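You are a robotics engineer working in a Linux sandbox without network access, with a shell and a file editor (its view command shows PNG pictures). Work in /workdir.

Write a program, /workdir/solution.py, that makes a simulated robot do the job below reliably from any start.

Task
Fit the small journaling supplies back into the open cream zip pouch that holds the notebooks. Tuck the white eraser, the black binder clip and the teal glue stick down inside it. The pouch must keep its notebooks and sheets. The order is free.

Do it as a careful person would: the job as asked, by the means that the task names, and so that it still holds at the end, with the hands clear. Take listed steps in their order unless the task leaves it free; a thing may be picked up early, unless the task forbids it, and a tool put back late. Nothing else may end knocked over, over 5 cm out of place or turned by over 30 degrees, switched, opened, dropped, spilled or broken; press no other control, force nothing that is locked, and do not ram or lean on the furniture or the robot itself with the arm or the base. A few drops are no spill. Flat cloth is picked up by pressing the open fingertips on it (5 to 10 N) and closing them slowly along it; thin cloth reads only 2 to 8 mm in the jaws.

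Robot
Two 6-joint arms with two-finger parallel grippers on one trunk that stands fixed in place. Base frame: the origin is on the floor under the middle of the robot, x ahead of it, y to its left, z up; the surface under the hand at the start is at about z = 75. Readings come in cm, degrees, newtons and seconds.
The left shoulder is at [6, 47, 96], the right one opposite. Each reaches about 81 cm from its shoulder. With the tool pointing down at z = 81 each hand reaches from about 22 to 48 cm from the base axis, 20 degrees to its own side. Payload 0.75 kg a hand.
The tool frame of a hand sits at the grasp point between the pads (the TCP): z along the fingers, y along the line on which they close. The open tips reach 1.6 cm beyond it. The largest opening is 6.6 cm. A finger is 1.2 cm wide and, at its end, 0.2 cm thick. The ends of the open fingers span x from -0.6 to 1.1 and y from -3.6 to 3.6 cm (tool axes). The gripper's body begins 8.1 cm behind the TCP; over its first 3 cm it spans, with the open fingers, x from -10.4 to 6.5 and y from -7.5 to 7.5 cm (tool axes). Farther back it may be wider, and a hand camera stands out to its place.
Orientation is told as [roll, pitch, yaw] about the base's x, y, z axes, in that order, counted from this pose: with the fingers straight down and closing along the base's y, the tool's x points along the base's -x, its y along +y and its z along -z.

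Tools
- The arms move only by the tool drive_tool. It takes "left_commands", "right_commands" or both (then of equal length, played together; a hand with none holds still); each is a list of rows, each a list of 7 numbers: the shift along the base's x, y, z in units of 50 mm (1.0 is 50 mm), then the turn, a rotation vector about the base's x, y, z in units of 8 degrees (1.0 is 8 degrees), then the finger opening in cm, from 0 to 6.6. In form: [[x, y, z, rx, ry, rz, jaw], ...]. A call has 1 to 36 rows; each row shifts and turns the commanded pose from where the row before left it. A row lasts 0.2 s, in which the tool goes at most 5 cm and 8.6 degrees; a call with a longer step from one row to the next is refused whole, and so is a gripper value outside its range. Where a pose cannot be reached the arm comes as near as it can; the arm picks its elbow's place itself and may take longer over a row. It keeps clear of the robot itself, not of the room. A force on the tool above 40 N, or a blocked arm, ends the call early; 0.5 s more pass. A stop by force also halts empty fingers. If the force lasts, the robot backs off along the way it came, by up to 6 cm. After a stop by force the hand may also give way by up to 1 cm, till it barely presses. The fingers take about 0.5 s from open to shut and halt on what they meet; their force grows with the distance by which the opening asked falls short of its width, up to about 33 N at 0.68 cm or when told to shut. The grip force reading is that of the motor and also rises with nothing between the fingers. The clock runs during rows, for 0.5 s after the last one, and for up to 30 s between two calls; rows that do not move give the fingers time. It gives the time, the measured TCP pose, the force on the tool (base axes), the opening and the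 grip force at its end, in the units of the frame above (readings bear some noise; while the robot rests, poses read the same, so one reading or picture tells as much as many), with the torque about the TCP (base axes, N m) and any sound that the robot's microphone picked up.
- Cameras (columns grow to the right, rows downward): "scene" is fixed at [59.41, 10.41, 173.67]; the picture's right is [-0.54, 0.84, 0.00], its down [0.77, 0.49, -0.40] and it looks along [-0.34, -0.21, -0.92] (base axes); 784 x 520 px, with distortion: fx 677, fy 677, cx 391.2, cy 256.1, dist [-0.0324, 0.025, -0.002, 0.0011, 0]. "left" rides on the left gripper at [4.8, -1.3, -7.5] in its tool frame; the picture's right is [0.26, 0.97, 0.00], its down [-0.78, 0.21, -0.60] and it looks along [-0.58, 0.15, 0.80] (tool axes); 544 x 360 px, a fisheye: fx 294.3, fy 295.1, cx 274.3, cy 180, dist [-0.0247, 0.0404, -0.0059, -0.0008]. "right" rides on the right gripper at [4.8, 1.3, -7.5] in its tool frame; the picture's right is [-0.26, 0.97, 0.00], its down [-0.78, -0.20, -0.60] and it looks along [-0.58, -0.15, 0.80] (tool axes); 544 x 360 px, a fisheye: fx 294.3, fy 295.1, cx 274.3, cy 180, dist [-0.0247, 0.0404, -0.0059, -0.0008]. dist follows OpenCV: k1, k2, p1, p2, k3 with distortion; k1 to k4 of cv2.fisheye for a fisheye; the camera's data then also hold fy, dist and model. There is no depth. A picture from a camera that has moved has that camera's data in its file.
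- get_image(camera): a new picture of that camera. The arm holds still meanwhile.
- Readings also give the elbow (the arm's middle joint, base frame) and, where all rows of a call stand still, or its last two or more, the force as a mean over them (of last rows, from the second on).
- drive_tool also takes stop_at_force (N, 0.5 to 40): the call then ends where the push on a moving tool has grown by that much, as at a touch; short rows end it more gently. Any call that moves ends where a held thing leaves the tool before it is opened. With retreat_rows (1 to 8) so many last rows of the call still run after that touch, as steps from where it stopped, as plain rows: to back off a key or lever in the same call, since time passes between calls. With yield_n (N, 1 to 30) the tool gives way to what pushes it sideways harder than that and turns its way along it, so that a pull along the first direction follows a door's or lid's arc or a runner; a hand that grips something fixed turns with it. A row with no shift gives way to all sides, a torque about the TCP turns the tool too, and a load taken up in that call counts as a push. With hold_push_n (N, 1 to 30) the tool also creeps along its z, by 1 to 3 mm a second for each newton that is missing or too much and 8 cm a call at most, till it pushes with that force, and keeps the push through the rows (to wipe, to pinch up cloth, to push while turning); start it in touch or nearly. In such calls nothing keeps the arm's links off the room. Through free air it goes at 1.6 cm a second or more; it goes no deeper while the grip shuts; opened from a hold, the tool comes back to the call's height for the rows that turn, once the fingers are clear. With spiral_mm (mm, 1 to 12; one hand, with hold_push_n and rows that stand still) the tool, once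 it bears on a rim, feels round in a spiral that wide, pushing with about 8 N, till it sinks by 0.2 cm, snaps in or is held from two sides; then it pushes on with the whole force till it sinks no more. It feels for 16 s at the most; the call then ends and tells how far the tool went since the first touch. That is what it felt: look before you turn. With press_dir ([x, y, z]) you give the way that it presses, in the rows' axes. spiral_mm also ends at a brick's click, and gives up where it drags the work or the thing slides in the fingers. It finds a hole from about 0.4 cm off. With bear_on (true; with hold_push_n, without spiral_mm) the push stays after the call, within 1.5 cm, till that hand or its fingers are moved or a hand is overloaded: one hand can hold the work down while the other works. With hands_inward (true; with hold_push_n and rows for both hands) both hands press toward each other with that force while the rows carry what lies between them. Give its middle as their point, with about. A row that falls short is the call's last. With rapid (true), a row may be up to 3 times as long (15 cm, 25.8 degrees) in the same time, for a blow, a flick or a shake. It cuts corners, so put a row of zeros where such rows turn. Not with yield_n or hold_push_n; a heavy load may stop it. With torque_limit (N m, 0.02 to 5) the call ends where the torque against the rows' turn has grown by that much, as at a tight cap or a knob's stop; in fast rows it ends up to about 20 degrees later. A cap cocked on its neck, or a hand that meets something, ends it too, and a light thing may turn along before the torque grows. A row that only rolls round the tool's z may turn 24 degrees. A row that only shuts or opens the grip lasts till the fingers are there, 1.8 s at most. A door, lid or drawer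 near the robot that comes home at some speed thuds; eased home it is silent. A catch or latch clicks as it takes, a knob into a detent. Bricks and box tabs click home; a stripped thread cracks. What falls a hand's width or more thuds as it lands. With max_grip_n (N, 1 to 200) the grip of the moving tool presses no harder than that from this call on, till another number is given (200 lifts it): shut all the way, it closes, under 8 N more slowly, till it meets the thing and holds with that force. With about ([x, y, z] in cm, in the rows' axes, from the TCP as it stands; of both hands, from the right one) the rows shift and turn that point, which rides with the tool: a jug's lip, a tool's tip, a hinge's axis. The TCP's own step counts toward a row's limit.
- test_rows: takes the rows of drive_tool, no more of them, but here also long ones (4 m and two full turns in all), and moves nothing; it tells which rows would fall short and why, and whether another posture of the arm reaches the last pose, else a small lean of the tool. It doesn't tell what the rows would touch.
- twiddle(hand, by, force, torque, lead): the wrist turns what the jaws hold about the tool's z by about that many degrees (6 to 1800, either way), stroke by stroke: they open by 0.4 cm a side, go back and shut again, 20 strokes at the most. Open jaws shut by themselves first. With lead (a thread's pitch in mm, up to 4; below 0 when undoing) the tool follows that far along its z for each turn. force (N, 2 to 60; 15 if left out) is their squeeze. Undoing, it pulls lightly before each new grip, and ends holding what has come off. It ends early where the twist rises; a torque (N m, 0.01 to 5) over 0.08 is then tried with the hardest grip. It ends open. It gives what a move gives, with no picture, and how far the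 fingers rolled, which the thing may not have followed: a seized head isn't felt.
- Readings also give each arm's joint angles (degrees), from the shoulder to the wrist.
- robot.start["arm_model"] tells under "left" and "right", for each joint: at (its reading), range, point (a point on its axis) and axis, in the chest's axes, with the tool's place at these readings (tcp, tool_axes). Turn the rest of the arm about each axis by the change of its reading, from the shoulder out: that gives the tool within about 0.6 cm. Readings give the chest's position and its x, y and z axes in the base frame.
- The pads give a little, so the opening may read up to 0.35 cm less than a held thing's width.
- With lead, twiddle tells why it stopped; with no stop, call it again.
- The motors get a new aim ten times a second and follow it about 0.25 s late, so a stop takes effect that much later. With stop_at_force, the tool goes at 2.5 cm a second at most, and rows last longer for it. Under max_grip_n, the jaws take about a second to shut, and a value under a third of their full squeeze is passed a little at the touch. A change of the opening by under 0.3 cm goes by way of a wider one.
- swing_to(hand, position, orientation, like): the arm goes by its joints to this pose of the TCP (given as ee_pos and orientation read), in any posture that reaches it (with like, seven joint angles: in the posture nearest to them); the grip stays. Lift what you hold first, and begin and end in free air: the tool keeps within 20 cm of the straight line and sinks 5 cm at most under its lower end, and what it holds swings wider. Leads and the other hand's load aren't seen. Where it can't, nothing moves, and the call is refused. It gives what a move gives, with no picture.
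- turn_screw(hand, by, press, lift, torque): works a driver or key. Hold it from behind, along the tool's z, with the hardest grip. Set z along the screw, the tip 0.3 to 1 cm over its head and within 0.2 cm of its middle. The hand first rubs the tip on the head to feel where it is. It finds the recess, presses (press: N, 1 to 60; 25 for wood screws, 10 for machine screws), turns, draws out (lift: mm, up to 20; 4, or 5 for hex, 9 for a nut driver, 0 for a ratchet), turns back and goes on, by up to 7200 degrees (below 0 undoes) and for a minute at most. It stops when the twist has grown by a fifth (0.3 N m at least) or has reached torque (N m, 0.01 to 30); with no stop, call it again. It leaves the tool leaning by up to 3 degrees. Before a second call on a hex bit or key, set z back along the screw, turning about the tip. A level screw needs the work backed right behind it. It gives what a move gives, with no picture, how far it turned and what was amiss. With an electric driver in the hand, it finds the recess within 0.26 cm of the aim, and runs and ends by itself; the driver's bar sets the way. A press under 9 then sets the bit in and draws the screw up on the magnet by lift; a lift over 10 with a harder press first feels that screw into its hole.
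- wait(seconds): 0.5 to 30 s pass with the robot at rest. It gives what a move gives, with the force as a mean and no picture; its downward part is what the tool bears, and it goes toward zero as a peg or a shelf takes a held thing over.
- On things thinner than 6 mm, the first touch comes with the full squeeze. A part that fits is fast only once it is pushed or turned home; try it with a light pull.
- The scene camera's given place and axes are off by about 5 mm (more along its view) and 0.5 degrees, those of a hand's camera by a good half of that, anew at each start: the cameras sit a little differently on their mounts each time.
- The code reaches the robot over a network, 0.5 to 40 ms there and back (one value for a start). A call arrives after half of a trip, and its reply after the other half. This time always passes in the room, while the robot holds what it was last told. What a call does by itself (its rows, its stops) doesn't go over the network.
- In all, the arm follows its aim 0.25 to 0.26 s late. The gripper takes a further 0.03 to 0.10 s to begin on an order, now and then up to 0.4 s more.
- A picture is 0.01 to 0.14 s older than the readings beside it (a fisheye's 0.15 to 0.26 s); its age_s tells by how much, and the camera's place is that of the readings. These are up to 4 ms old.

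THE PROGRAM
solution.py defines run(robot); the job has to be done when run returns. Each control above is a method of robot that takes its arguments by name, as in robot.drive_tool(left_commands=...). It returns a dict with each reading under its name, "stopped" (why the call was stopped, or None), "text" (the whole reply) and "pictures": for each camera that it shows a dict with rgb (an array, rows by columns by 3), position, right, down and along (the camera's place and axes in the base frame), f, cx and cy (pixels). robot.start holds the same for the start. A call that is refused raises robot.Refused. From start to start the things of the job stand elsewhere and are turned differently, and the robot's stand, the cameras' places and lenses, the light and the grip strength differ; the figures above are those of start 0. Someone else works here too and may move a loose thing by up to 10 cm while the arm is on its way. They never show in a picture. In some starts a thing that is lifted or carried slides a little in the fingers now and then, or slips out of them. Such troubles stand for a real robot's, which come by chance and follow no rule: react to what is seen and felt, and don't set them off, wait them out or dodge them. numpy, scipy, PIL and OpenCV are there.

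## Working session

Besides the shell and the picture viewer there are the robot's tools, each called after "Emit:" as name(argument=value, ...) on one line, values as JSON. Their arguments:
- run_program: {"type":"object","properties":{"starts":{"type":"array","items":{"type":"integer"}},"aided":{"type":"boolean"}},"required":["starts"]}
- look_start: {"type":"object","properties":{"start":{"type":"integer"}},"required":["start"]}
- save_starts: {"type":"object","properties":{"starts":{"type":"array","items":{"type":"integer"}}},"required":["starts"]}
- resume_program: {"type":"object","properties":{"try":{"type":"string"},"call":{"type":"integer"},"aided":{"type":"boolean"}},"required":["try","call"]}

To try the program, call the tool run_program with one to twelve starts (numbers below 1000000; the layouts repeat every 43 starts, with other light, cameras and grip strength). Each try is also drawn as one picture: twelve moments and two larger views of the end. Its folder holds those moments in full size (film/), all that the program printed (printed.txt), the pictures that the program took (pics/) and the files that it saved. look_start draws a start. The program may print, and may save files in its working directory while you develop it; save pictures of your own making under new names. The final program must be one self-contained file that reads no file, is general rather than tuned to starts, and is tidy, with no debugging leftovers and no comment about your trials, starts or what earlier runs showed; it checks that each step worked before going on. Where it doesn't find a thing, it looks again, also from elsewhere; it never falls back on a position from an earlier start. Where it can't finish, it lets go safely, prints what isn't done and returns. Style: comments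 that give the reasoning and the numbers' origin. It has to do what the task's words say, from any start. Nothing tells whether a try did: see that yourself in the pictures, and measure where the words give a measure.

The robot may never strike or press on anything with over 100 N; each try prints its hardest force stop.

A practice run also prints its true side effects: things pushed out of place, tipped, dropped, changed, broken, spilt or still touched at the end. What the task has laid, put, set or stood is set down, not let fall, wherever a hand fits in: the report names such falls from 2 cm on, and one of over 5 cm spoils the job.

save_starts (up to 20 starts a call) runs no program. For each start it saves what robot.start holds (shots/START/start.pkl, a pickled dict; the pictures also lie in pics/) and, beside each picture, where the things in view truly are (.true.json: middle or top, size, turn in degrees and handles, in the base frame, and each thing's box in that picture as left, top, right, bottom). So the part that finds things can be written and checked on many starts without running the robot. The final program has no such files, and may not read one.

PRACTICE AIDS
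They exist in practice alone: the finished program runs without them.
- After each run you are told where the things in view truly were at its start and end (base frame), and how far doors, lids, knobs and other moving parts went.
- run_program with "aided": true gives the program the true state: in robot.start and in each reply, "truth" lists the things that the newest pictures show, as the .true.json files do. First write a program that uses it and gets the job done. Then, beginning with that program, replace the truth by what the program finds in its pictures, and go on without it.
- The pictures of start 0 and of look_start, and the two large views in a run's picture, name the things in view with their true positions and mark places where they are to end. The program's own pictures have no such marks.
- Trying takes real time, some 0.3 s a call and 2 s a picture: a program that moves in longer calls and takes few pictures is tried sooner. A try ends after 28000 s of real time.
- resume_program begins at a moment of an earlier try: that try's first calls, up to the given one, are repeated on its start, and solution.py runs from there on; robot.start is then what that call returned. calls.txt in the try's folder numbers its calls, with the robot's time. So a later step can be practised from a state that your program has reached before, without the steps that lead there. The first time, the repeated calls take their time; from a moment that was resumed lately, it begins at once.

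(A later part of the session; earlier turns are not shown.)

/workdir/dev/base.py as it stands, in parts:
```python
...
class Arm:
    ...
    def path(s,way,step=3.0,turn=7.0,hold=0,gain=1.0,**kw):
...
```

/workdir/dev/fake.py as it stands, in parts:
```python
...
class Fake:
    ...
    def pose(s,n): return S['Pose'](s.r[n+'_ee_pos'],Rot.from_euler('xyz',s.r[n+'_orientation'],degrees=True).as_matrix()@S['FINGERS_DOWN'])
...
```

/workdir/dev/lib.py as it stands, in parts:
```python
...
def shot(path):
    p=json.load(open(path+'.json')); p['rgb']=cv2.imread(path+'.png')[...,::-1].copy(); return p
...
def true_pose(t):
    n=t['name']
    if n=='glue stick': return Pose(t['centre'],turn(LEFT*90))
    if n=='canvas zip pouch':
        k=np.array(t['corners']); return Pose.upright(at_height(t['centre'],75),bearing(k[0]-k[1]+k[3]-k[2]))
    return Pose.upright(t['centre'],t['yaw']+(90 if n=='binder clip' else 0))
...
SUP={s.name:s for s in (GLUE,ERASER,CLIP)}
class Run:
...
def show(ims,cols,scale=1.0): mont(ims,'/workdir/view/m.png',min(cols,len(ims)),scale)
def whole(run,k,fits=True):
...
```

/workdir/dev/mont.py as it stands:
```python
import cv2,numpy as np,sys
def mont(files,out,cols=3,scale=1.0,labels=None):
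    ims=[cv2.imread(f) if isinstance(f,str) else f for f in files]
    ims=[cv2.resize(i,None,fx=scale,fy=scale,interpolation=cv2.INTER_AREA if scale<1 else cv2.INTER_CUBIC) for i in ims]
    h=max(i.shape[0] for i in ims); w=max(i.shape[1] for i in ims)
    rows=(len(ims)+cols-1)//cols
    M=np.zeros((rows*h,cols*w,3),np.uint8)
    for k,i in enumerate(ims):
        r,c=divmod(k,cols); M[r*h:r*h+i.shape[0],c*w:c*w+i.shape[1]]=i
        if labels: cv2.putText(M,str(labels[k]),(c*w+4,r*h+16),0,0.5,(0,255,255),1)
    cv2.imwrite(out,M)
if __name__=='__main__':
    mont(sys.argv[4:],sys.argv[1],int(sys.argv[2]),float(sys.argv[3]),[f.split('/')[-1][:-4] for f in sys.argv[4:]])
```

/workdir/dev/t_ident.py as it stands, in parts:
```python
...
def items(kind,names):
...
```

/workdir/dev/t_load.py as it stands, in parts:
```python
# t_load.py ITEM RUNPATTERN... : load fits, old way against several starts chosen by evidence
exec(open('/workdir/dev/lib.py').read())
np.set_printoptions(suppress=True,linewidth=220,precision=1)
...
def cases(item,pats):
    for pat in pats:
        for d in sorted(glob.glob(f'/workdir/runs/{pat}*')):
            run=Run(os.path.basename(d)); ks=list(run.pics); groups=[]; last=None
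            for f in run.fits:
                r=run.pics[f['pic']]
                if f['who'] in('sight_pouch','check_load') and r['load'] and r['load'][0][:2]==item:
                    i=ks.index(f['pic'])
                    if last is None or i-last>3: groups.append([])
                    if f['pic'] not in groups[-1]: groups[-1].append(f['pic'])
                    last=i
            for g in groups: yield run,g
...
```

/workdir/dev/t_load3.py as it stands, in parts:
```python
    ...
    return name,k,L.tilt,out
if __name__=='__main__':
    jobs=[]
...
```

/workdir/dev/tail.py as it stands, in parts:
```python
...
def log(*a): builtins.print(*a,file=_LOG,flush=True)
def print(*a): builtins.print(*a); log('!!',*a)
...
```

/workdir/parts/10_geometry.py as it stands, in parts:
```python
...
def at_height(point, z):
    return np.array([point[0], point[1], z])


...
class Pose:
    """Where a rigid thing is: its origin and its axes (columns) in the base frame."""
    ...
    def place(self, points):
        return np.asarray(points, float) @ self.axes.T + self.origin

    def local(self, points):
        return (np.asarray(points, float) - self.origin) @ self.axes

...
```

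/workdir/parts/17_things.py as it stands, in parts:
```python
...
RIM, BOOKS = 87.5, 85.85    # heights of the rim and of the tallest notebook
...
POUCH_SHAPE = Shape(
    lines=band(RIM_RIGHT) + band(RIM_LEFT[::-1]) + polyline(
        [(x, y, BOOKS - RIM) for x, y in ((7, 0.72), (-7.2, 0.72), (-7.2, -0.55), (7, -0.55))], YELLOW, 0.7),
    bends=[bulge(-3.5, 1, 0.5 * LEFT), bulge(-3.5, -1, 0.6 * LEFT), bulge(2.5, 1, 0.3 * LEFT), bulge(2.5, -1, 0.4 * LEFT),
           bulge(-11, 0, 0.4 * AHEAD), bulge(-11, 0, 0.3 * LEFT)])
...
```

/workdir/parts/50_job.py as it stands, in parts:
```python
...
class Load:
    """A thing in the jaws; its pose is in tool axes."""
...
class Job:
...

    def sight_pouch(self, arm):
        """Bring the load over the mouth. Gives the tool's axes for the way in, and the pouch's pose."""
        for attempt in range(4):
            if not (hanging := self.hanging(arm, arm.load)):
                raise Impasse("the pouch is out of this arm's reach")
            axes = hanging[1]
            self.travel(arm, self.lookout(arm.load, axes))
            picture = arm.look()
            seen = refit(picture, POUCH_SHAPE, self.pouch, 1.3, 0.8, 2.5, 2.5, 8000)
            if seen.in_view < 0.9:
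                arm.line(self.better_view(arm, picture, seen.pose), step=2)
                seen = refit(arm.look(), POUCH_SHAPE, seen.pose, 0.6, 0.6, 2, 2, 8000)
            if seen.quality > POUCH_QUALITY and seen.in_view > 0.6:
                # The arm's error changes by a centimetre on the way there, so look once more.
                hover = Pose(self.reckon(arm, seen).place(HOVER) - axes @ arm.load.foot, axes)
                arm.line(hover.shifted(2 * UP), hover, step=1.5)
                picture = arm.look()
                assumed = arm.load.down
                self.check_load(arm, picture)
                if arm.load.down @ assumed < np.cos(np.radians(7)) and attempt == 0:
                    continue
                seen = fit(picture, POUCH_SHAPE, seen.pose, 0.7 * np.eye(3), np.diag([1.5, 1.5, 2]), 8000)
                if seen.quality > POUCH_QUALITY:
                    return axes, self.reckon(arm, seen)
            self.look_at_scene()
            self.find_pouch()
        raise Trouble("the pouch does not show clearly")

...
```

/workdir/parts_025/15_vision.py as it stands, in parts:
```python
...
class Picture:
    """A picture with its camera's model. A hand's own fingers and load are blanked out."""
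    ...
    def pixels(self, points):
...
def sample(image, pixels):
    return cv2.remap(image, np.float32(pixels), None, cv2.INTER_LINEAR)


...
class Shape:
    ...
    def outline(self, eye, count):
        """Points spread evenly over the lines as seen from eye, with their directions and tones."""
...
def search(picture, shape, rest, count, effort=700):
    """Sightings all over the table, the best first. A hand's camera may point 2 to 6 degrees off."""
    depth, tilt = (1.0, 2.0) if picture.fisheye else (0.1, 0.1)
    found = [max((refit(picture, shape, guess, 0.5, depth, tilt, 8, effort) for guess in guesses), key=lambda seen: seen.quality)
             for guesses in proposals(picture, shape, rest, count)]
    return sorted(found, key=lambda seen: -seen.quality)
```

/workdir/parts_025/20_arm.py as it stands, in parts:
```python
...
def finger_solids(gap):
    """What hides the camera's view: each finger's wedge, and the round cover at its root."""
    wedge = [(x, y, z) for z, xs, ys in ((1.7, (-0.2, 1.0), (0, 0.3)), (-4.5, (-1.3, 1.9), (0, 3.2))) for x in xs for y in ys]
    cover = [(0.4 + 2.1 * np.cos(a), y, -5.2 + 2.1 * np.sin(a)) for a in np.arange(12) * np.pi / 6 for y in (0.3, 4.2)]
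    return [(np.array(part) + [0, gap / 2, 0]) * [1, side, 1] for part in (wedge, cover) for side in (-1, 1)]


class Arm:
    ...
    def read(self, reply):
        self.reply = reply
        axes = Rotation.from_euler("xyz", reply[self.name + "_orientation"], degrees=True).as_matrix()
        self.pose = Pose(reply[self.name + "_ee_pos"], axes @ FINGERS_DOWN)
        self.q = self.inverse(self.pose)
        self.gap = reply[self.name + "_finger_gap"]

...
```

View /workdir/view/m.png

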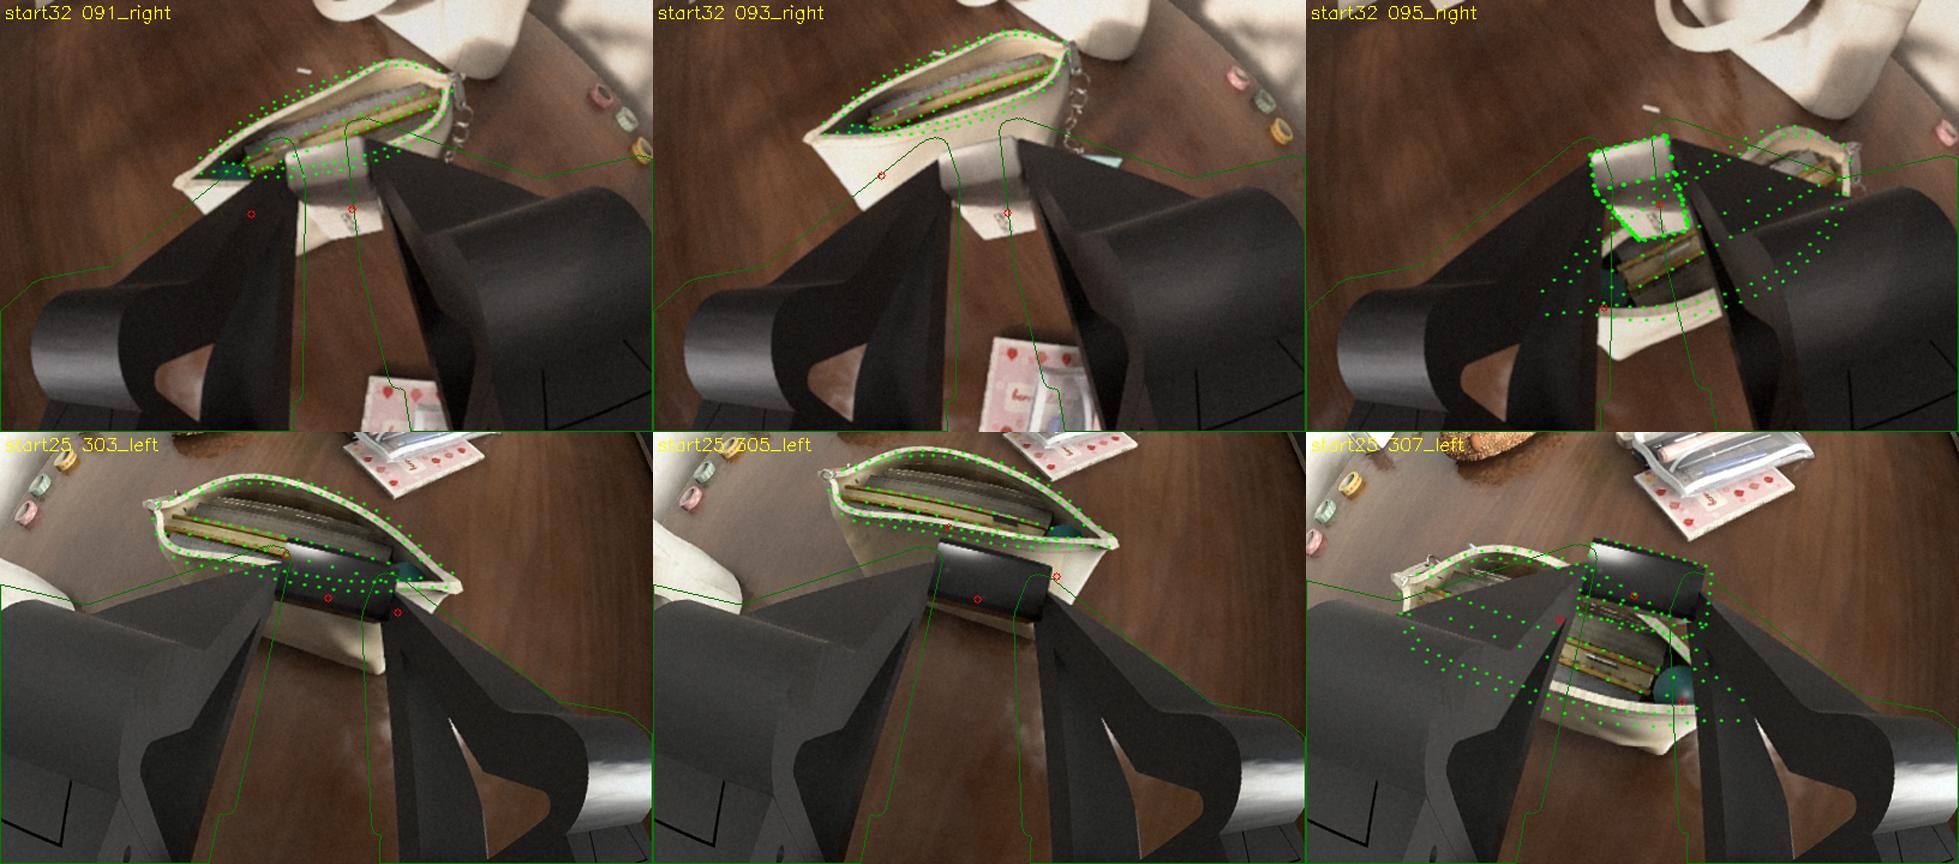

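```bash
cd /workdir && cat > dev/t_err.py <<'EOF'
exec(open('/workdir/dev/lib.py').read())
import os
np.set_printoptions(suppress=True,linewidth=220,precision=1,floatmode='fixed',sign=' ')
def hovers(item,pats):
  for pat in pats:
    for d in sorted(glob.glob(f'/workdir/runs/{pat}*')):
        run=Run(os.path.basename(d)); ks=list(run.pics); sp=[f for f in run.fits if f['who']=='sight_pouch']; seen=[]
        for a,f in zip(sp,sp[1:]):
            r=run.pics[f['pic']]
            if np.allclose(f['shifts'],0.7*np.eye(3)) and r['load'] and r['load'][0][:2]==item and r['load'][0] in r['truth'] and r['load'][0] in run.pics[a['pic']]['truth']:
                i=ks.index(f['pic'])
                nxt=[run.pics[k] for k in ks[i+1:i+4] if run.pics[k]['load']]
                if not nxt: continue
                sup=SUP[r['load'][0]]; key=round(r['gap'],1),r['load'][1][0].round(0).tolist()
                if len(seen)>=3: continue
                seen.append(key)
                yield run,a,f,sup,Load(sup,Pose(*nxt[0]['load'][1]))
def tpouch(run):
    t=next(r['truth']['canvas zip pouch'] for r in run.pics.values() if 'canvas zip pouch' in r['truth']); p=true_pose(t); return Pose(at_height(p.origin,RIM),p.axes)
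def err(run,f,L,pose=None):
    r=run.pics[f['pic']]; T=Pose(*r['tool']); P=pose or Pose(*f['pose'])
    return P.local(T.place(L.pose.origin))-tpouch(run).local(r['truth'][L.supply.name]['centre'])
if __name__=='__main__':
  E=[]
  for run,a,f,sup,L in hovers(sys.argv[1],sys.argv[2:]):
    e1,e2=err(run,a,L),err(run,f,L); E.append([*e1,*e2])
    print(f"{run.name[1:]:11}{f['pic']:10} look{e1} q{a['q']:.2f} hover{e2} q{f['q']:.2f} v{f['v']:.2f} foot{L.foot} t{L.tilt:.0f} true t{run.pics[f['pic']]['truth'][sup.name].get('tilt')}")
  print(np.mean(E,0),np.std(E,0))
EOF
python dev/t_err.py bi 024 025 026; python dev/t_err.py er 025 026 | tail -42
```

```text
24_start15 181_right  look[ 0.1 -0.1 -0.1] q0.43 hover[ 0.8  0.8 -0.1] q0.47 v0.30 foot[-3.6  0.1  3.8] t60 true t78
24_start4  329_left   look[ 0.5  0.2 -1.2] q0.64 hover[ 0.5  0.3 -0.3] q0.59 v0.41 foot[-3.0 -0.2  3.7] t50 true t83
25_start16 227_right  look[-0.1  0.4 -1.1] q0.57 hover[ 0.0  0.4 -1.3] q0.23 v0.24 foot[-3.1 -0.5  4.1] t51 true t81
25_start16 235_right  look[-0.4  0.4 -0.8] q0.58 hover[ 0.6  0.2 -0.8] q0.41 v0.25 foot[-3.1 -0.4  4.1] t51 true t80
25_start20 207_right  look[-1.4  0.7 -0.6] q0.56 hover[-0.3  0.7 -0.6] q0.50 v0.31 foot[-3.0 -0.0  4.1] t51 true t82
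25_start21 136_right  look[ 0.4  0.4 -0.5] q0.60 hover[ 0.6  0.2 -0.6] q0.56 v0.39 foot[-3.0  0.1  4.0] t50 true t84
25_start23 364_right  look[-1.1  0.5  0.4] q0.54 hover[-0.4  0.9  0.2] q0.43 v0.32 foot[-3.3 -0.2  4.8] t51 true t84
25_start24 195_right  look[-0.8  0.6 -0.4] q0.53 hover[ 0.5  1.1 -1.3] q0.46 v0.37 foot[-3.4  0.0  5.1] t51 true t82
25_start24 235_right  look[-0.5  0.9 -0.4] q0.52 hover[ 0.3  1.1 -1.0] q0.51 v0.34 foot[-3.5  0.1  5.1] t51 true t82
25_start27 244_right  look[-0.8  1.2 -0.9] q0.54 hover[-0.2  1.1 -0.1] q0.56 v0.31 foot[-3.7  0.2  4.2] t50 true t81
25_start29 279_right  look[-0.5 -2.4 -2.8] q0.41 hover[-0.0 -0.9 -2.4] q0.41 v0.32 foot[-2.6 -0.0  3.1] t52 true t85
25_start41 217_left   look[-0.4 -0.2 -0.4] q0.60 hover[-0.2  0.2  0.0] q0.49 v0.32 foot[-3.0 -0.3  4.1] t51 true t81
26_start21 368_right  look[ 0.6  0.8 -1.5] q0.53 hover[ 0.8  0.7 -0.9] q0.13 v0.17 foot[-2.8 -0.0  4.5] t51 true t90
26_start21 377_right  look[ 0.2  0.7 -1.4] q0.50 hover[ 0.3  0.9 -1.0] q0.19 v0.21 foot[-2.8 -0.0  4.4] t53 true t91
26_start21 386_right  look[ 0.7  1.5 -1.9] q0.49 hover[ 1.4  1.5 -1.5] q0.22 v0.22 foot[-3.0 -0.1  4.7] t52 true t89
26_start25 307_left   look[ 0.7  0.8  0.4] q0.59 hover[ 0.6  0.6  0.6] q0.48 v0.28 foot[-2.7  0.1  3.9] t50 true t100
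26_start25 347_left   look[ 0.9  0.7 -0.1] q0.61 hover[ 0.7  0.8  0.5] q0.50 v0.30 foot[-2.6  0.1  4.0] t49 true t102
26_start25 387_left   look[ 1.0  0.3 -0.6] q0.59 hover[ 1.1  0.4 -0.3] q0.46 v0.27 foot[-2.7  0.1  4.1] t48 true t99
26_start29 531_right  look[ 1.5 -0.9 -0.2] q0.44 hover[ 1.5 -0.1 -0.2] q0.24 v0.18 foot[-3.5 -0.0  4.1] t50 true t83
26_start29 540_right  look[ 1.6 -1.3  0.5] q0.44 hover[ 1.1 -0.1  0.2] q0.29 v0.21 foot[-3.6 -0.1  4.1] t50 true t82
26_start29 549_right  look[ 1.1 -1.0  0.7] q0.44 hover[ 1.2 -0.0  0.3] q0.25 v0.18 foot[-3.9 -0.0  4.4] t50 true t81
26_start30 335_right  look[-0.4 -0.2 -0.1] q0.58 hover[ 0.2 -0.2  0.0] q0.29 v0.19 foot[-2.8 -0.1  3.9] t51 true t88
26_start30 341_right  look[-0.0 -0.5 -0.1] q0.58 hover[-0.0 -0.2  0.2] q0.28 v0.20 foot[-3.0 -0.1  4.1] t51 true t85
26_start30 350_right  look[-0.6 -0.6  1.0] q0.57 hover[-0.5 -0.7  1.2] q0.35 v0.23 foot[-3.0 -0.1  3.1] t52 true t82
26_start32 347_right  look[ 0.2  0.0  0.6] q0.46 hover[ 0.7  0.6  0.0] q0.33 v0.28 foot[-3.1  0.1  3.6] t51 true t89
26_start33 343_right  look[ 1.0  0.8 -0.7] q0.48 hover[ 1.2  0.1 -0.5] q0.20 v0.16 foot[-3.9  0.1  3.8] t56 true t88
26_start33 352_right  look[ 1.1  1.0 -0.9] q0.48 hover[ 1.0  0.7 -0.4] q0.25 v0.21 foot[-4.0  0.1  4.2] t55 true t85
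26_start33 361_right  look[ 1.1  1.1  0.1] q0.47 hover[ 0.4  1.0  0.0] q0.32 v0.24 foot[-4.3  0.1  4.3] t55 true t84
26_start36 217_left   look[ 0.7 -0.1 -0.2] q0.61 hover[ 0.0 -0.1  0.5] q0.54 v0.31 foot[-3.0 -0.2  4.4] t50 true t88
26_start38 284_right  look[ 0.4  1.9 -0.5] q0.52 hover[ 1.1  1.6 -0.4] q0.36 v0.24 foot[-3.1 -0.2  4.3] t50 true t84
26_start38 324_right  look[ 0.2  1.8 -0.4] q0.53 hover[ 0.9  1.4 -0.4] q0.40 v0.24 foot[-3.1 -0.2  4.3] t50 true t83
26_start38 365_right  look[ 0.4  1.7 -0.7] q0.53 hover[ 0.8  1.3 -0.6] q0.33 v0.23 foot[-3.1 -0.2  4.4] t50 true t83
[ 0.2  0.4 -0.5  0.5  0.5 -0.3] [ 0.8  0.9  0.8  0.5  0.6  0.7]
25_start16 108_left   look[ 1.5 -0.9 -0.3] q0.56 hover[ 0.9 -0.4  0.1] q0.53 v0.46 foot[-4.2 -0.2  4.8] t52 true t96
25_start20 109_right  look[-0.4  0.8 -1.5] q0.55 hover[-0.5  0.1 -0.3] q0.51 v0.34 foot[-4.0  0.2  5.0] t51 true t94
25_start23 271_right  look[-1.0 -0.2 -0.1] q0.54 hover[-0.7  0.4  0.4] q0.46 v0.30 foot[-3.7 -0.4  4.5] t56 true t90
25_start24 100_right  look[-0.5 -0.3 -0.1] q0.58 hover[-0.4  0.1 -0.0] q0.52 v0.37 foot[-4.4 -0.1  5.5] t52 true t90
25_start27 154_right  look[-1.1  0.1  0.1] q0.54 hover[-0.9  0.2  0.3] q0.53 v0.30 foot[-4.2 -0.1  4.6] t54 true t94
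25_start41 091_left   look[-0.3 -0.0 -0.9] q0.58 hover[-0.3 -0.4 -0.4] q0.42 v0.30 foot[-3.8 -0.1  4.8] t52 true t86
26_start21 097_right  look[ 0.4  0.4 -1.1] q0.50 hover[ 0.1  0.1 -0.2] q0.28 v0.19 foot[-4.4  0.0  4.7] t53 true t92
26_start21 106_right  look[ 1.7  0.8 -1.4] q0.53 hover[ 1.1 -0.0 -0.7] q0.26 v0.17 foot[-4.4  0.1  4.7] t53 true t90
26_start21 114_right  look[ 1.3  0.7 -0.9] q0.52 hover[ 1.1  0.2 -0.6] q0.29 v0.17 foot[-4.6 -0.0  4.9] t53 true t91
26_start25 212_left   look[ 0.8  1.1 -0.6] q0.51 hover[-0.1  0.2 -0.1] q0.35 v0.24 foot[-4.5  0.1  5.3] t50 true t97
26_start29 315_right  look[ 1.1 -0.6 -0.1] q0.44 hover[ 0.2 -0.2  0.0] q0.28 v0.21 foot[-4.6 -0.1  4.9] t53 true t91
26_start29 324_right  look[ 0.2 -0.8 -0.2] q0.43 hover[ 0.3 -0.5 -0.1] q0.25 v0.19 foot[-4.5 -0.1  4.8] t53 true t92
26_start29 333_right  look[ 0.5 -0.3 -0.2] q0.44 hover[ 0.1  0.5  0.0] q0.23 v0.21 foot[-4.5 -0.1  4.9] t53 true t92
26_start32 095_right  look[ 0.1 -0.4  0.6] q0.46 hover[ 0.3  0.2  0.3] q0.25 v0.23 foot[-4.3  0.0  4.5] t54 true t95
26_start32 104_right  look[-0.3 -0.3  0.2] q0.44 hover[ 0.6  0.1 -0.1] q0.29 v0.20 foot[-4.4  0.0  4.5] t54 true t96
26_start32 113_right  look[-0.3 -0.1 -0.2] q0.46 hover[ 0.6  0.1 -0.2] q0.27 v0.20 foot[-4.4  0.0  4.6] t54 true t96
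26_start33 136_right  look[ 1.2  0.9 -0.8] q0.47 hover[ 1.1  0.5 -0.4] q0.28 v0.20 foot[-4.1  0.0  4.9] t52 true t94
26_start33 145_right  look[ 1.6  0.9 -0.7] q0.48 hover[ 0.9  0.4 -0.6] q0.25 v0.18 foot[-4.1  0.0  5.0] t52 true t92
26_start33 154_right  look[ 1.4  0.6 -0.8] q0.46 hover[ 1.1  0.4 -0.3] q0.25 v0.18 foot[-4.1  0.0  5.0] t52 true t91
26_start36 126_left   look[ 1.1  0.2  0.1] q0.56 hover[ 0.4  0.3  0.5] q0.43 v0.30 foot[-4.0 -0.2  5.1] t51 true t96
26_start38 190_right  look[ 0.7  0.5 -0.6] q0.46 hover[ 0.9  0.1 -0.5] q0.33 v0.24 foot[-4.1 -0.2  5.0] t54 true t94
[ 0.5  0.1 -0.5  0.3  0.1 -0.1] [ 0.8  0.6  0.5  0.6  0.3  0.3]
```

```bash
cd /workdir && cat > /tmp/hv.py <<'EOF'
exec(open('/workdir/dev/lib.py').read())
np.set_printoptions(suppress=True,linewidth=220,precision=0)
for n,k in (('026_start32','095_right'),('026_start21','368_right'),('026_start25','307_left'),('025_start24','195_right')):
    run=Run(n); r=run.pics[k]; T=Pose(*r['tool']); L=Load(SUP[r['load'][0]],Pose(*r['load'][1]))
    P=Picture(shot(r['path']),map(T.place,finger_solids(r['gap'])+[L.corners])); f=[f for f in run.fits if f['pic']==k and f['who']=='sight_pouch'][0]; Q=Pose(*f['pose'])
    pts=POUCH_SHAPE.outline(Q.local(P.camera.origin),160)[0]; foot=Q.local(T.place(L.foot)); print(n,k,foot)
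    us=range(-8,4,2)
    for v in (4,3,2,1,0,-1,-2,-3,-4,-5):
        print(f'v{v:3}',*[np.array([100*sample(P.free,P.pixels(Q.place(pts-(np.array([u,v,z])-foot)))[None]).mean() for u in us]) for z in (1.3,3.3)])
EOF
python /tmp/hv.py
```

```text
026_start32 095_right [-4.  1.  1.]
v  4 [14. 23. 22. 22. 21. 20.] [12. 20. 25. 24. 24. 24.]
v  3 [18. 25. 24. 18. 17. 16.] [17. 23. 23. 21. 20. 19.]
v  2 [23. 25. 22. 15. 13. 13.] [21. 25. 17. 17. 15. 14.]
v  1 [27. 27. 21. 17. 12. 11.] [21. 24. 17. 13. 13. 14.]
v  0 [30. 30. 23. 17. 12.  9.] [25. 23. 19. 12. 11. 11.]
v -1 [34. 29. 23. 17. 12.  7.] [25. 24. 18. 13.  8.  9.]
v -2 [39. 30. 25. 19. 14. 14.] [28. 24. 19. 15.  8.  7.]
v -3 [46. 39. 32. 30. 35. 38.] [33. 23. 19. 14. 10.  9.]
v -4 [56. 48. 45. 46. 41. 40.] [41. 33. 27. 21. 25. 30.]
v -5 [63. 59. 53. 49. 47. 47.] [51. 42. 39. 41. 40. 41.]
026_start21 368_right [-4. -0.  2.]
v  4 [23. 32. 34. 30. 28. 25.] [27. 37. 38. 35. 33. 31.]
v  3 [21. 26. 22. 21. 20. 18.] [27. 33. 31. 25. 24. 21.]
v  2 [16. 20. 21. 19. 19. 18.] [21. 26. 24. 22. 21. 20.]
v  1 [17. 17. 17. 16. 16. 24.] [17. 22. 22. 21. 20. 19.]
v  0 [18. 21. 17. 13. 21. 30.] [13. 19. 19. 17. 17. 25.]
v -1 [18. 20. 21. 21. 26. 34.] [14. 13. 13. 12. 17. 29.]
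v -2 [22. 20. 21. 35. 41. 43.] [15. 15. 15. 15. 26. 33.]
v -3 [31. 30. 39. 42. 47. 53.] [19. 14. 15. 24. 28. 36.]
v -4 [48. 45. 44. 46. 52. 58.] [26. 25. 33. 39. 45. 47.]
v -5 [56. 54. 53. 54. 59. 63.] [42. 42. 43. 45. 51. 57.]
026_start25 307_left [-5. -0.  1.]
v  4 [58. 50. 49. 46. 46. 49.] [43. 39. 32. 37. 39. 36.]
v  3 [48. 43. 37. 40. 41. 40.] [34. 28. 24. 22. 23. 30.]
v  2 [38. 32. 29. 30. 37. 36.] [26. 22. 19. 14. 11. 16.]
v  1 [31. 30. 27. 22. 11. 16.] [26. 27. 23. 13. 12. 11.]
v  0 [32. 30. 26. 18. 13. 12.] [28. 27. 17. 17. 15. 16.]
v -1 [29. 30. 22. 17. 15. 14.] [28. 24. 22. 21. 21. 18.]
v -2 [30. 31. 21. 20. 20. 19.] [24. 26. 26. 23. 22. 20.]
v -3 [26. 26. 26. 23. 20. 19.] [22. 31. 30. 25. 24. 23.]
v -4 [19. 29. 32. 28. 25. 23.] [22. 34. 38. 33. 31. 30.]
v -5 [16. 31. 38. 36. 32. 29.] [20. 34. 41. 40. 39. 35.]
025_start24 195_right [-4.  1.  0.]
v  4 [27. 35. 38. 32. 30. 30.] [24. 33. 36. 37. 36. 34.]
v  3 [31. 35. 34. 30. 24. 23.] [27. 34. 36. 29. 27. 27.]
v  2 [37. 37. 34. 29. 23. 21.] [32. 33. 33. 28. 24. 23.]
v  1 [41. 39. 36. 29. 24. 17.] [34. 36. 33. 29. 20. 21.]
v  0 [43. 42. 38. 28. 23. 17.] [38. 39. 34. 28. 23. 17.]
v -1 [49. 42. 40. 31. 24. 19.] [42. 38. 35. 28. 22. 14.]
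v -2 [55. 46. 40. 38. 35. 31.] [46. 38. 32. 31. 22. 17.]
v -3 [64. 54. 48. 46. 46. 44.] [53. 44. 36. 28. 25. 26.]
v -4 [72. 63. 59. 53. 49. 44.] [61. 53. 45. 41. 41. 40.]
v -5 [76. 72. 65. 61. 57. 55.] [69. 61. 55. 52. 47. 42.]
```

```bash
cd /workdir && for r in 21 29 38 25 33 30; do echo "== $r"; grep -v "cand\|believed\|sight_pouch\|find_pouch\|sharpened" runs/026_start$r/log.txt | grep -B5 "slipped\|not sound\|met some" | grep -v "^--" | cut -c1-125; done
```

```text
== 21
!! eraser: the pouch does not show clearly
  202_right check_load foot[-5.2 -0.   5.1] tilt55 lean-1
  211_right check_load foot[-5.2 -0.   5. ] tilt55 lean-1
  220_right check_load foot[-5.5 -0.   5.2] tilt56 lean-0
STOP 224 stopped in row 1 (right hand): the held thing left the tool; the commanded pose is now the measured one
!! eraser: it slipped out of the fingers
== 29
take right hd81 tilt32 open6.2 cost3.0 comfort32 q[ 39.  39.  97.  49.  28. -83.]
  165_right take gl q0.69 r0.79 v1.00 d[-1.1 -2.7  1.4] w[-1. -2. -2.]
  167_right take gl q0.69 r0.27 v1.00 d[ 0.  -0.4  0.1] w[-0. -1.  0.]
  169_right take gl q0.65 r0.25 v1.00 d[-0.  -0.1 -0.1] w[ 0. -1.  0.]
   sink True
!! glue stick: it slipped out of the fingers
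  441_right check_load foot[-6.   0.   5.3] tilt58 lean1
  450_right check_load foot[-6.  -0.   5.3] tilt58 lean1
!! eraser: the pouch does not show clearly
  459_right check_load foot[-6.4 -0.   5.4] tilt61 lean1
STOP 467 stopped in row 9 (right hand): the held thing left the tool; the commanded pose is now the measured one
!! eraser: it slipped out of the fingers
  703_right take er q0.65 r0.70 v1.00 d[ 0.3 -0.3  0.1] w[ 2. -1.  1.]
  705_right take er q0.57 r0.63 v1.00 d[-0.1 -0.   0. ] w[ 0. -0.  0.]
   sink False
  taken gap 2.09 foot[-3.9 -0.   4.2] tilt53
STOP 714 stopped in row 7 (right hand): the held thing left the tool; the commanded pose is now the measured one
!! eraser: it slipped out of the fingers
  located [ 51.  -23.2  75.6] 49
  plan_move True 2.4 s
take right hd49 tilt15 open6.0 cost0.0 comfort35 q[ 26.  39.  92.  10.  36. -31.]
  738_right take er q0.53 r0.11 v1.00 d[-0.  -2.  -3.2] w[-6. -1. -1.]
STOP 739 stopped in row 8 (right hand): the force on the tool passed its limit at 47 N (the readings are from after the stop)
!! eraser: the fingers met something
== 38
  149_right take er q0.59 r0.71 v1.00 d[ 0.4  0.1 -0.1] w[-1. -1.  0.]
  151_right take er q0.54 r0.53 v1.00 d[ 0.3 -0.  -0.1] w[ 1. -1. -1.]
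   sink False
  taken gap 1.13 foot[-3.8  0.   4.7] tilt52
STOP 160 stopped in row 3 (right hand): the held thing left the tool; the commanded pose is now the measured one
!! eraser: it slipped out of the fingers
== 25
  092_left take er q0.62 r0.47 v1.00 d[-0.3  0.  -0.2] w[-0. -1.  0.]
  094_left take er q0.47 r0.18 v1.00 d[ 0.3  0.  -0. ] w[-1.  1.  1.]
   sink True
  taken gap 2.11 foot[-4.   0.   3.9] tilt53
STOP 103 stopped in row 8 (left hand): the held thing left the tool; the commanded pose is now the measured one
!! eraser: it slipped out of the fingers
take left hd-81 tilt38 open6.0 cost0.0 comfort35 q[  19.   29.  123.   79.   34. -132.]
  114_left take er q0.60 r0.28 v1.00 d[-1.4  0.5  0.9] w[3. 1. 1.]
  116_left take er q0.56 r0.10 v1.00 d[-0.1  0.  -0. ] w[ 1. -0.  0.]
  118_left take er q0.43 r-0.02 v1.00 d[-0.  -0.  -0.1] w[ 0. -0.  1.]
   sink True
!! eraser: the grip is not sound
take left hd-4 tilt38 open6.0 cost0.0 comfort35 q[ 55.  28. 125. -89.  29. 134.]
  170_left take er q0.66 r0.45 v1.00 d[0.3 1.1 0.5] w[3. 3. 2.]
  172_left take er q0.67 r0.38 v1.00 d[ 0.  -0.  -0.1] w[-1. -0. -0.]
  174_left take er q0.57 r0.23 v1.00 d[ 0.  -0.1 -0. ] w[-0. -0. -0.]
   sink True
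!! eraser: it slipped out of the fingers
== 33
  located [50.   8.7 79.8] 0
take right hd40 tilt50 open6.6 cost0.0 comfort31 q[  55.   56.   55.  -31.   22. -141.]
  010_right take gl q0.70 r0.82 v1.00 d[-0.6  0.3 -1. ] w[2. 1. 0.]
  012_right take gl q0.72 r0.65 v1.00 d[ 0.1 -0.1  0. ] w[1. 0. 0.]
  014_right take gl q0.75 r0.56 v1.00 d[-0.  -0.1  0.1] w[ 0. -0.  0.]
!! glue stick: it slipped out of the fingers
take right hd89 tilt38 open6.0 cost0.0 comfort35 q[  46.   34.  111.   79.   25. -115.]
  094_right take er q0.62 r0.62 v1.00 d[-0.3  1.6 -0.2] w[1. 1. 3.]
  096_right take er q0.25 r-0.16 v1.00 d[ 0.4 -1.2  1.2] w[-1. -0. -5.]
  098_right take er q0.26 r-0.14 v1.00 d[ 0.4 -0.   0.1] w[-0.  1.  0.]
   sink True
!! eraser: the grip is not sound
  190_right check_load foot[-4.5  0.1  5.2] tilt53 lean-0
  199_right check_load foot[-4.8  0.   5.2] tilt54 lean-0
!! eraser: the pouch does not show clearly
  208_right check_load foot[-5.   0.   5.1] tilt56 lean-1
STOP 216 stopped in row 6 (right hand): the held thing left the tool; the commanded pose is now the measured one
!! eraser: it slipped out of the fingers
  226_right take er q0.64 r0.81 v1.00 d[ 0.3 -1.4 -0.2] w[-1. -3.  1.]
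  228_right take er q0.56 r0.75 v1.00 d[0.  0.1 0. ] w[ 1. -0. -0.]
  230_right take er q0.53 r0.66 v1.00 d[-0.1  0.   0.1] w[-0.  0. -0.]
   sink True
STOP 237 stopped in row 1 (right hand): the force on the tool passed its limit at 40 N (the readings are from after the stop)
!! eraser: it slipped out of the fingers
== 30
  156_right take er q0.66 r0.71 v1.00 d[ 0.5  0.1 -0.1] w[-1.  1. -0.]
  158_right take er q0.63 r0.58 v1.00 d[ 0.1 -0.  -0. ] w[-0. -0. -0.]
   sink False
  taken gap 2.08 foot[-4.6 -0.   4.1] tilt59
STOP 168 stopped in row 1 (right hand): the held thing left the tool; the commanded pose is now the measured one
!! eraser: it slipped out of the fingers
  182_right take er q0.59 r0.34 v1.00 d[ 0.3 -0.1  0. ] w[-1. -1.  0.]
  184_right take er q0.47 r0.14 v1.00 d[ 0.1 -0.  -0.2] w[ 0. -1.  0.]
   sink False
  taken gap 2.08 foot[-3.6 -0.   4.8] tilt52
STOP 193 stopped in row 8 (right hand): the held thing left the tool; the commanded pose is now the measured one
!! eraser: it slipped out of the fingers
```

```bash
cd /workdir && cat > dev/slips.py <<'EOF'
import glob,re,sys,collections
C=collections.defaultdict(list)
for pat in sys.argv[1:]:
  for f in sorted(glob.glob(f'/workdir/runs/{pat}*/log.txt')):
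    t=open(f).read(); name=f.split('/')[-2][1:].replace('start','')
    for blk in re.split(r'(?m)^== ',t)[1:]:
        m=re.search(r'take (\w+) hd\S+ tilt(\d+)',blk)
        if not m or not('taken gap' in blk or 'slipped' in blk): continue
        kind='relay' if 'plan_move True' in blk else 'pouch'
        res='ok'
        if 'slipped' in blk:
            pre=blk[:blk.index('slipped')]
            res='lift' if 'taken gap' not in pre else 'travel' if 'sight_pouch' not in pre else 'late'
        C[blk[:2],kind].append((res,name))
for k,v in sorted(C.items()):
    print(k,len(v),{r:[n for x,n in v if x==r] for r in ('lift','travel','late')})
EOF
python dev/slips.py 021 022 024 025 026
```

```text
('bi', 'pouch') 35 {'lift': [], 'travel': ['25_29'], 'late': []}
('bi', 'relay') 15 {'lift': [], 'travel': [], 'late': []}
('er', 'pouch') 45 {'lift': ['21_13', '21_13', '22_8', '26_25', '26_33'], 'travel': ['21_1', '25_23', '26_25', '26_29', '26_30', '26_30', '26_38'], 'late': ['26_21', '26_29', '26_33']}
('er', 'relay') 15 {'lift': [], 'travel': [], 'late': []}
('gl', 'pouch') 43 {'lift': ['21_10', '26_29', '26_33'], 'travel': [], 'late': []}
('gl', 'relay') 2 {'lift': [], 'travel': [], 'late': []}
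```

```bash
cd /workdir && cat > /tmp/v.py <<'EOF'
exec(open('/workdir/dev/lib.py').read())
ims=[]
for n,ks in (('026_start30',['158_right','184_right']),('026_start25',['094_left','174_left','118_left']),('026_start33',['096_right','230_right']),('026_start29',['705_right','738_right'])):
    run=Run(n)
    for k in ks: ims.append(whole(run,k))
show(ims,3,1.2)
EOF
python /tmp/v.py
```

```text
(no output)
```

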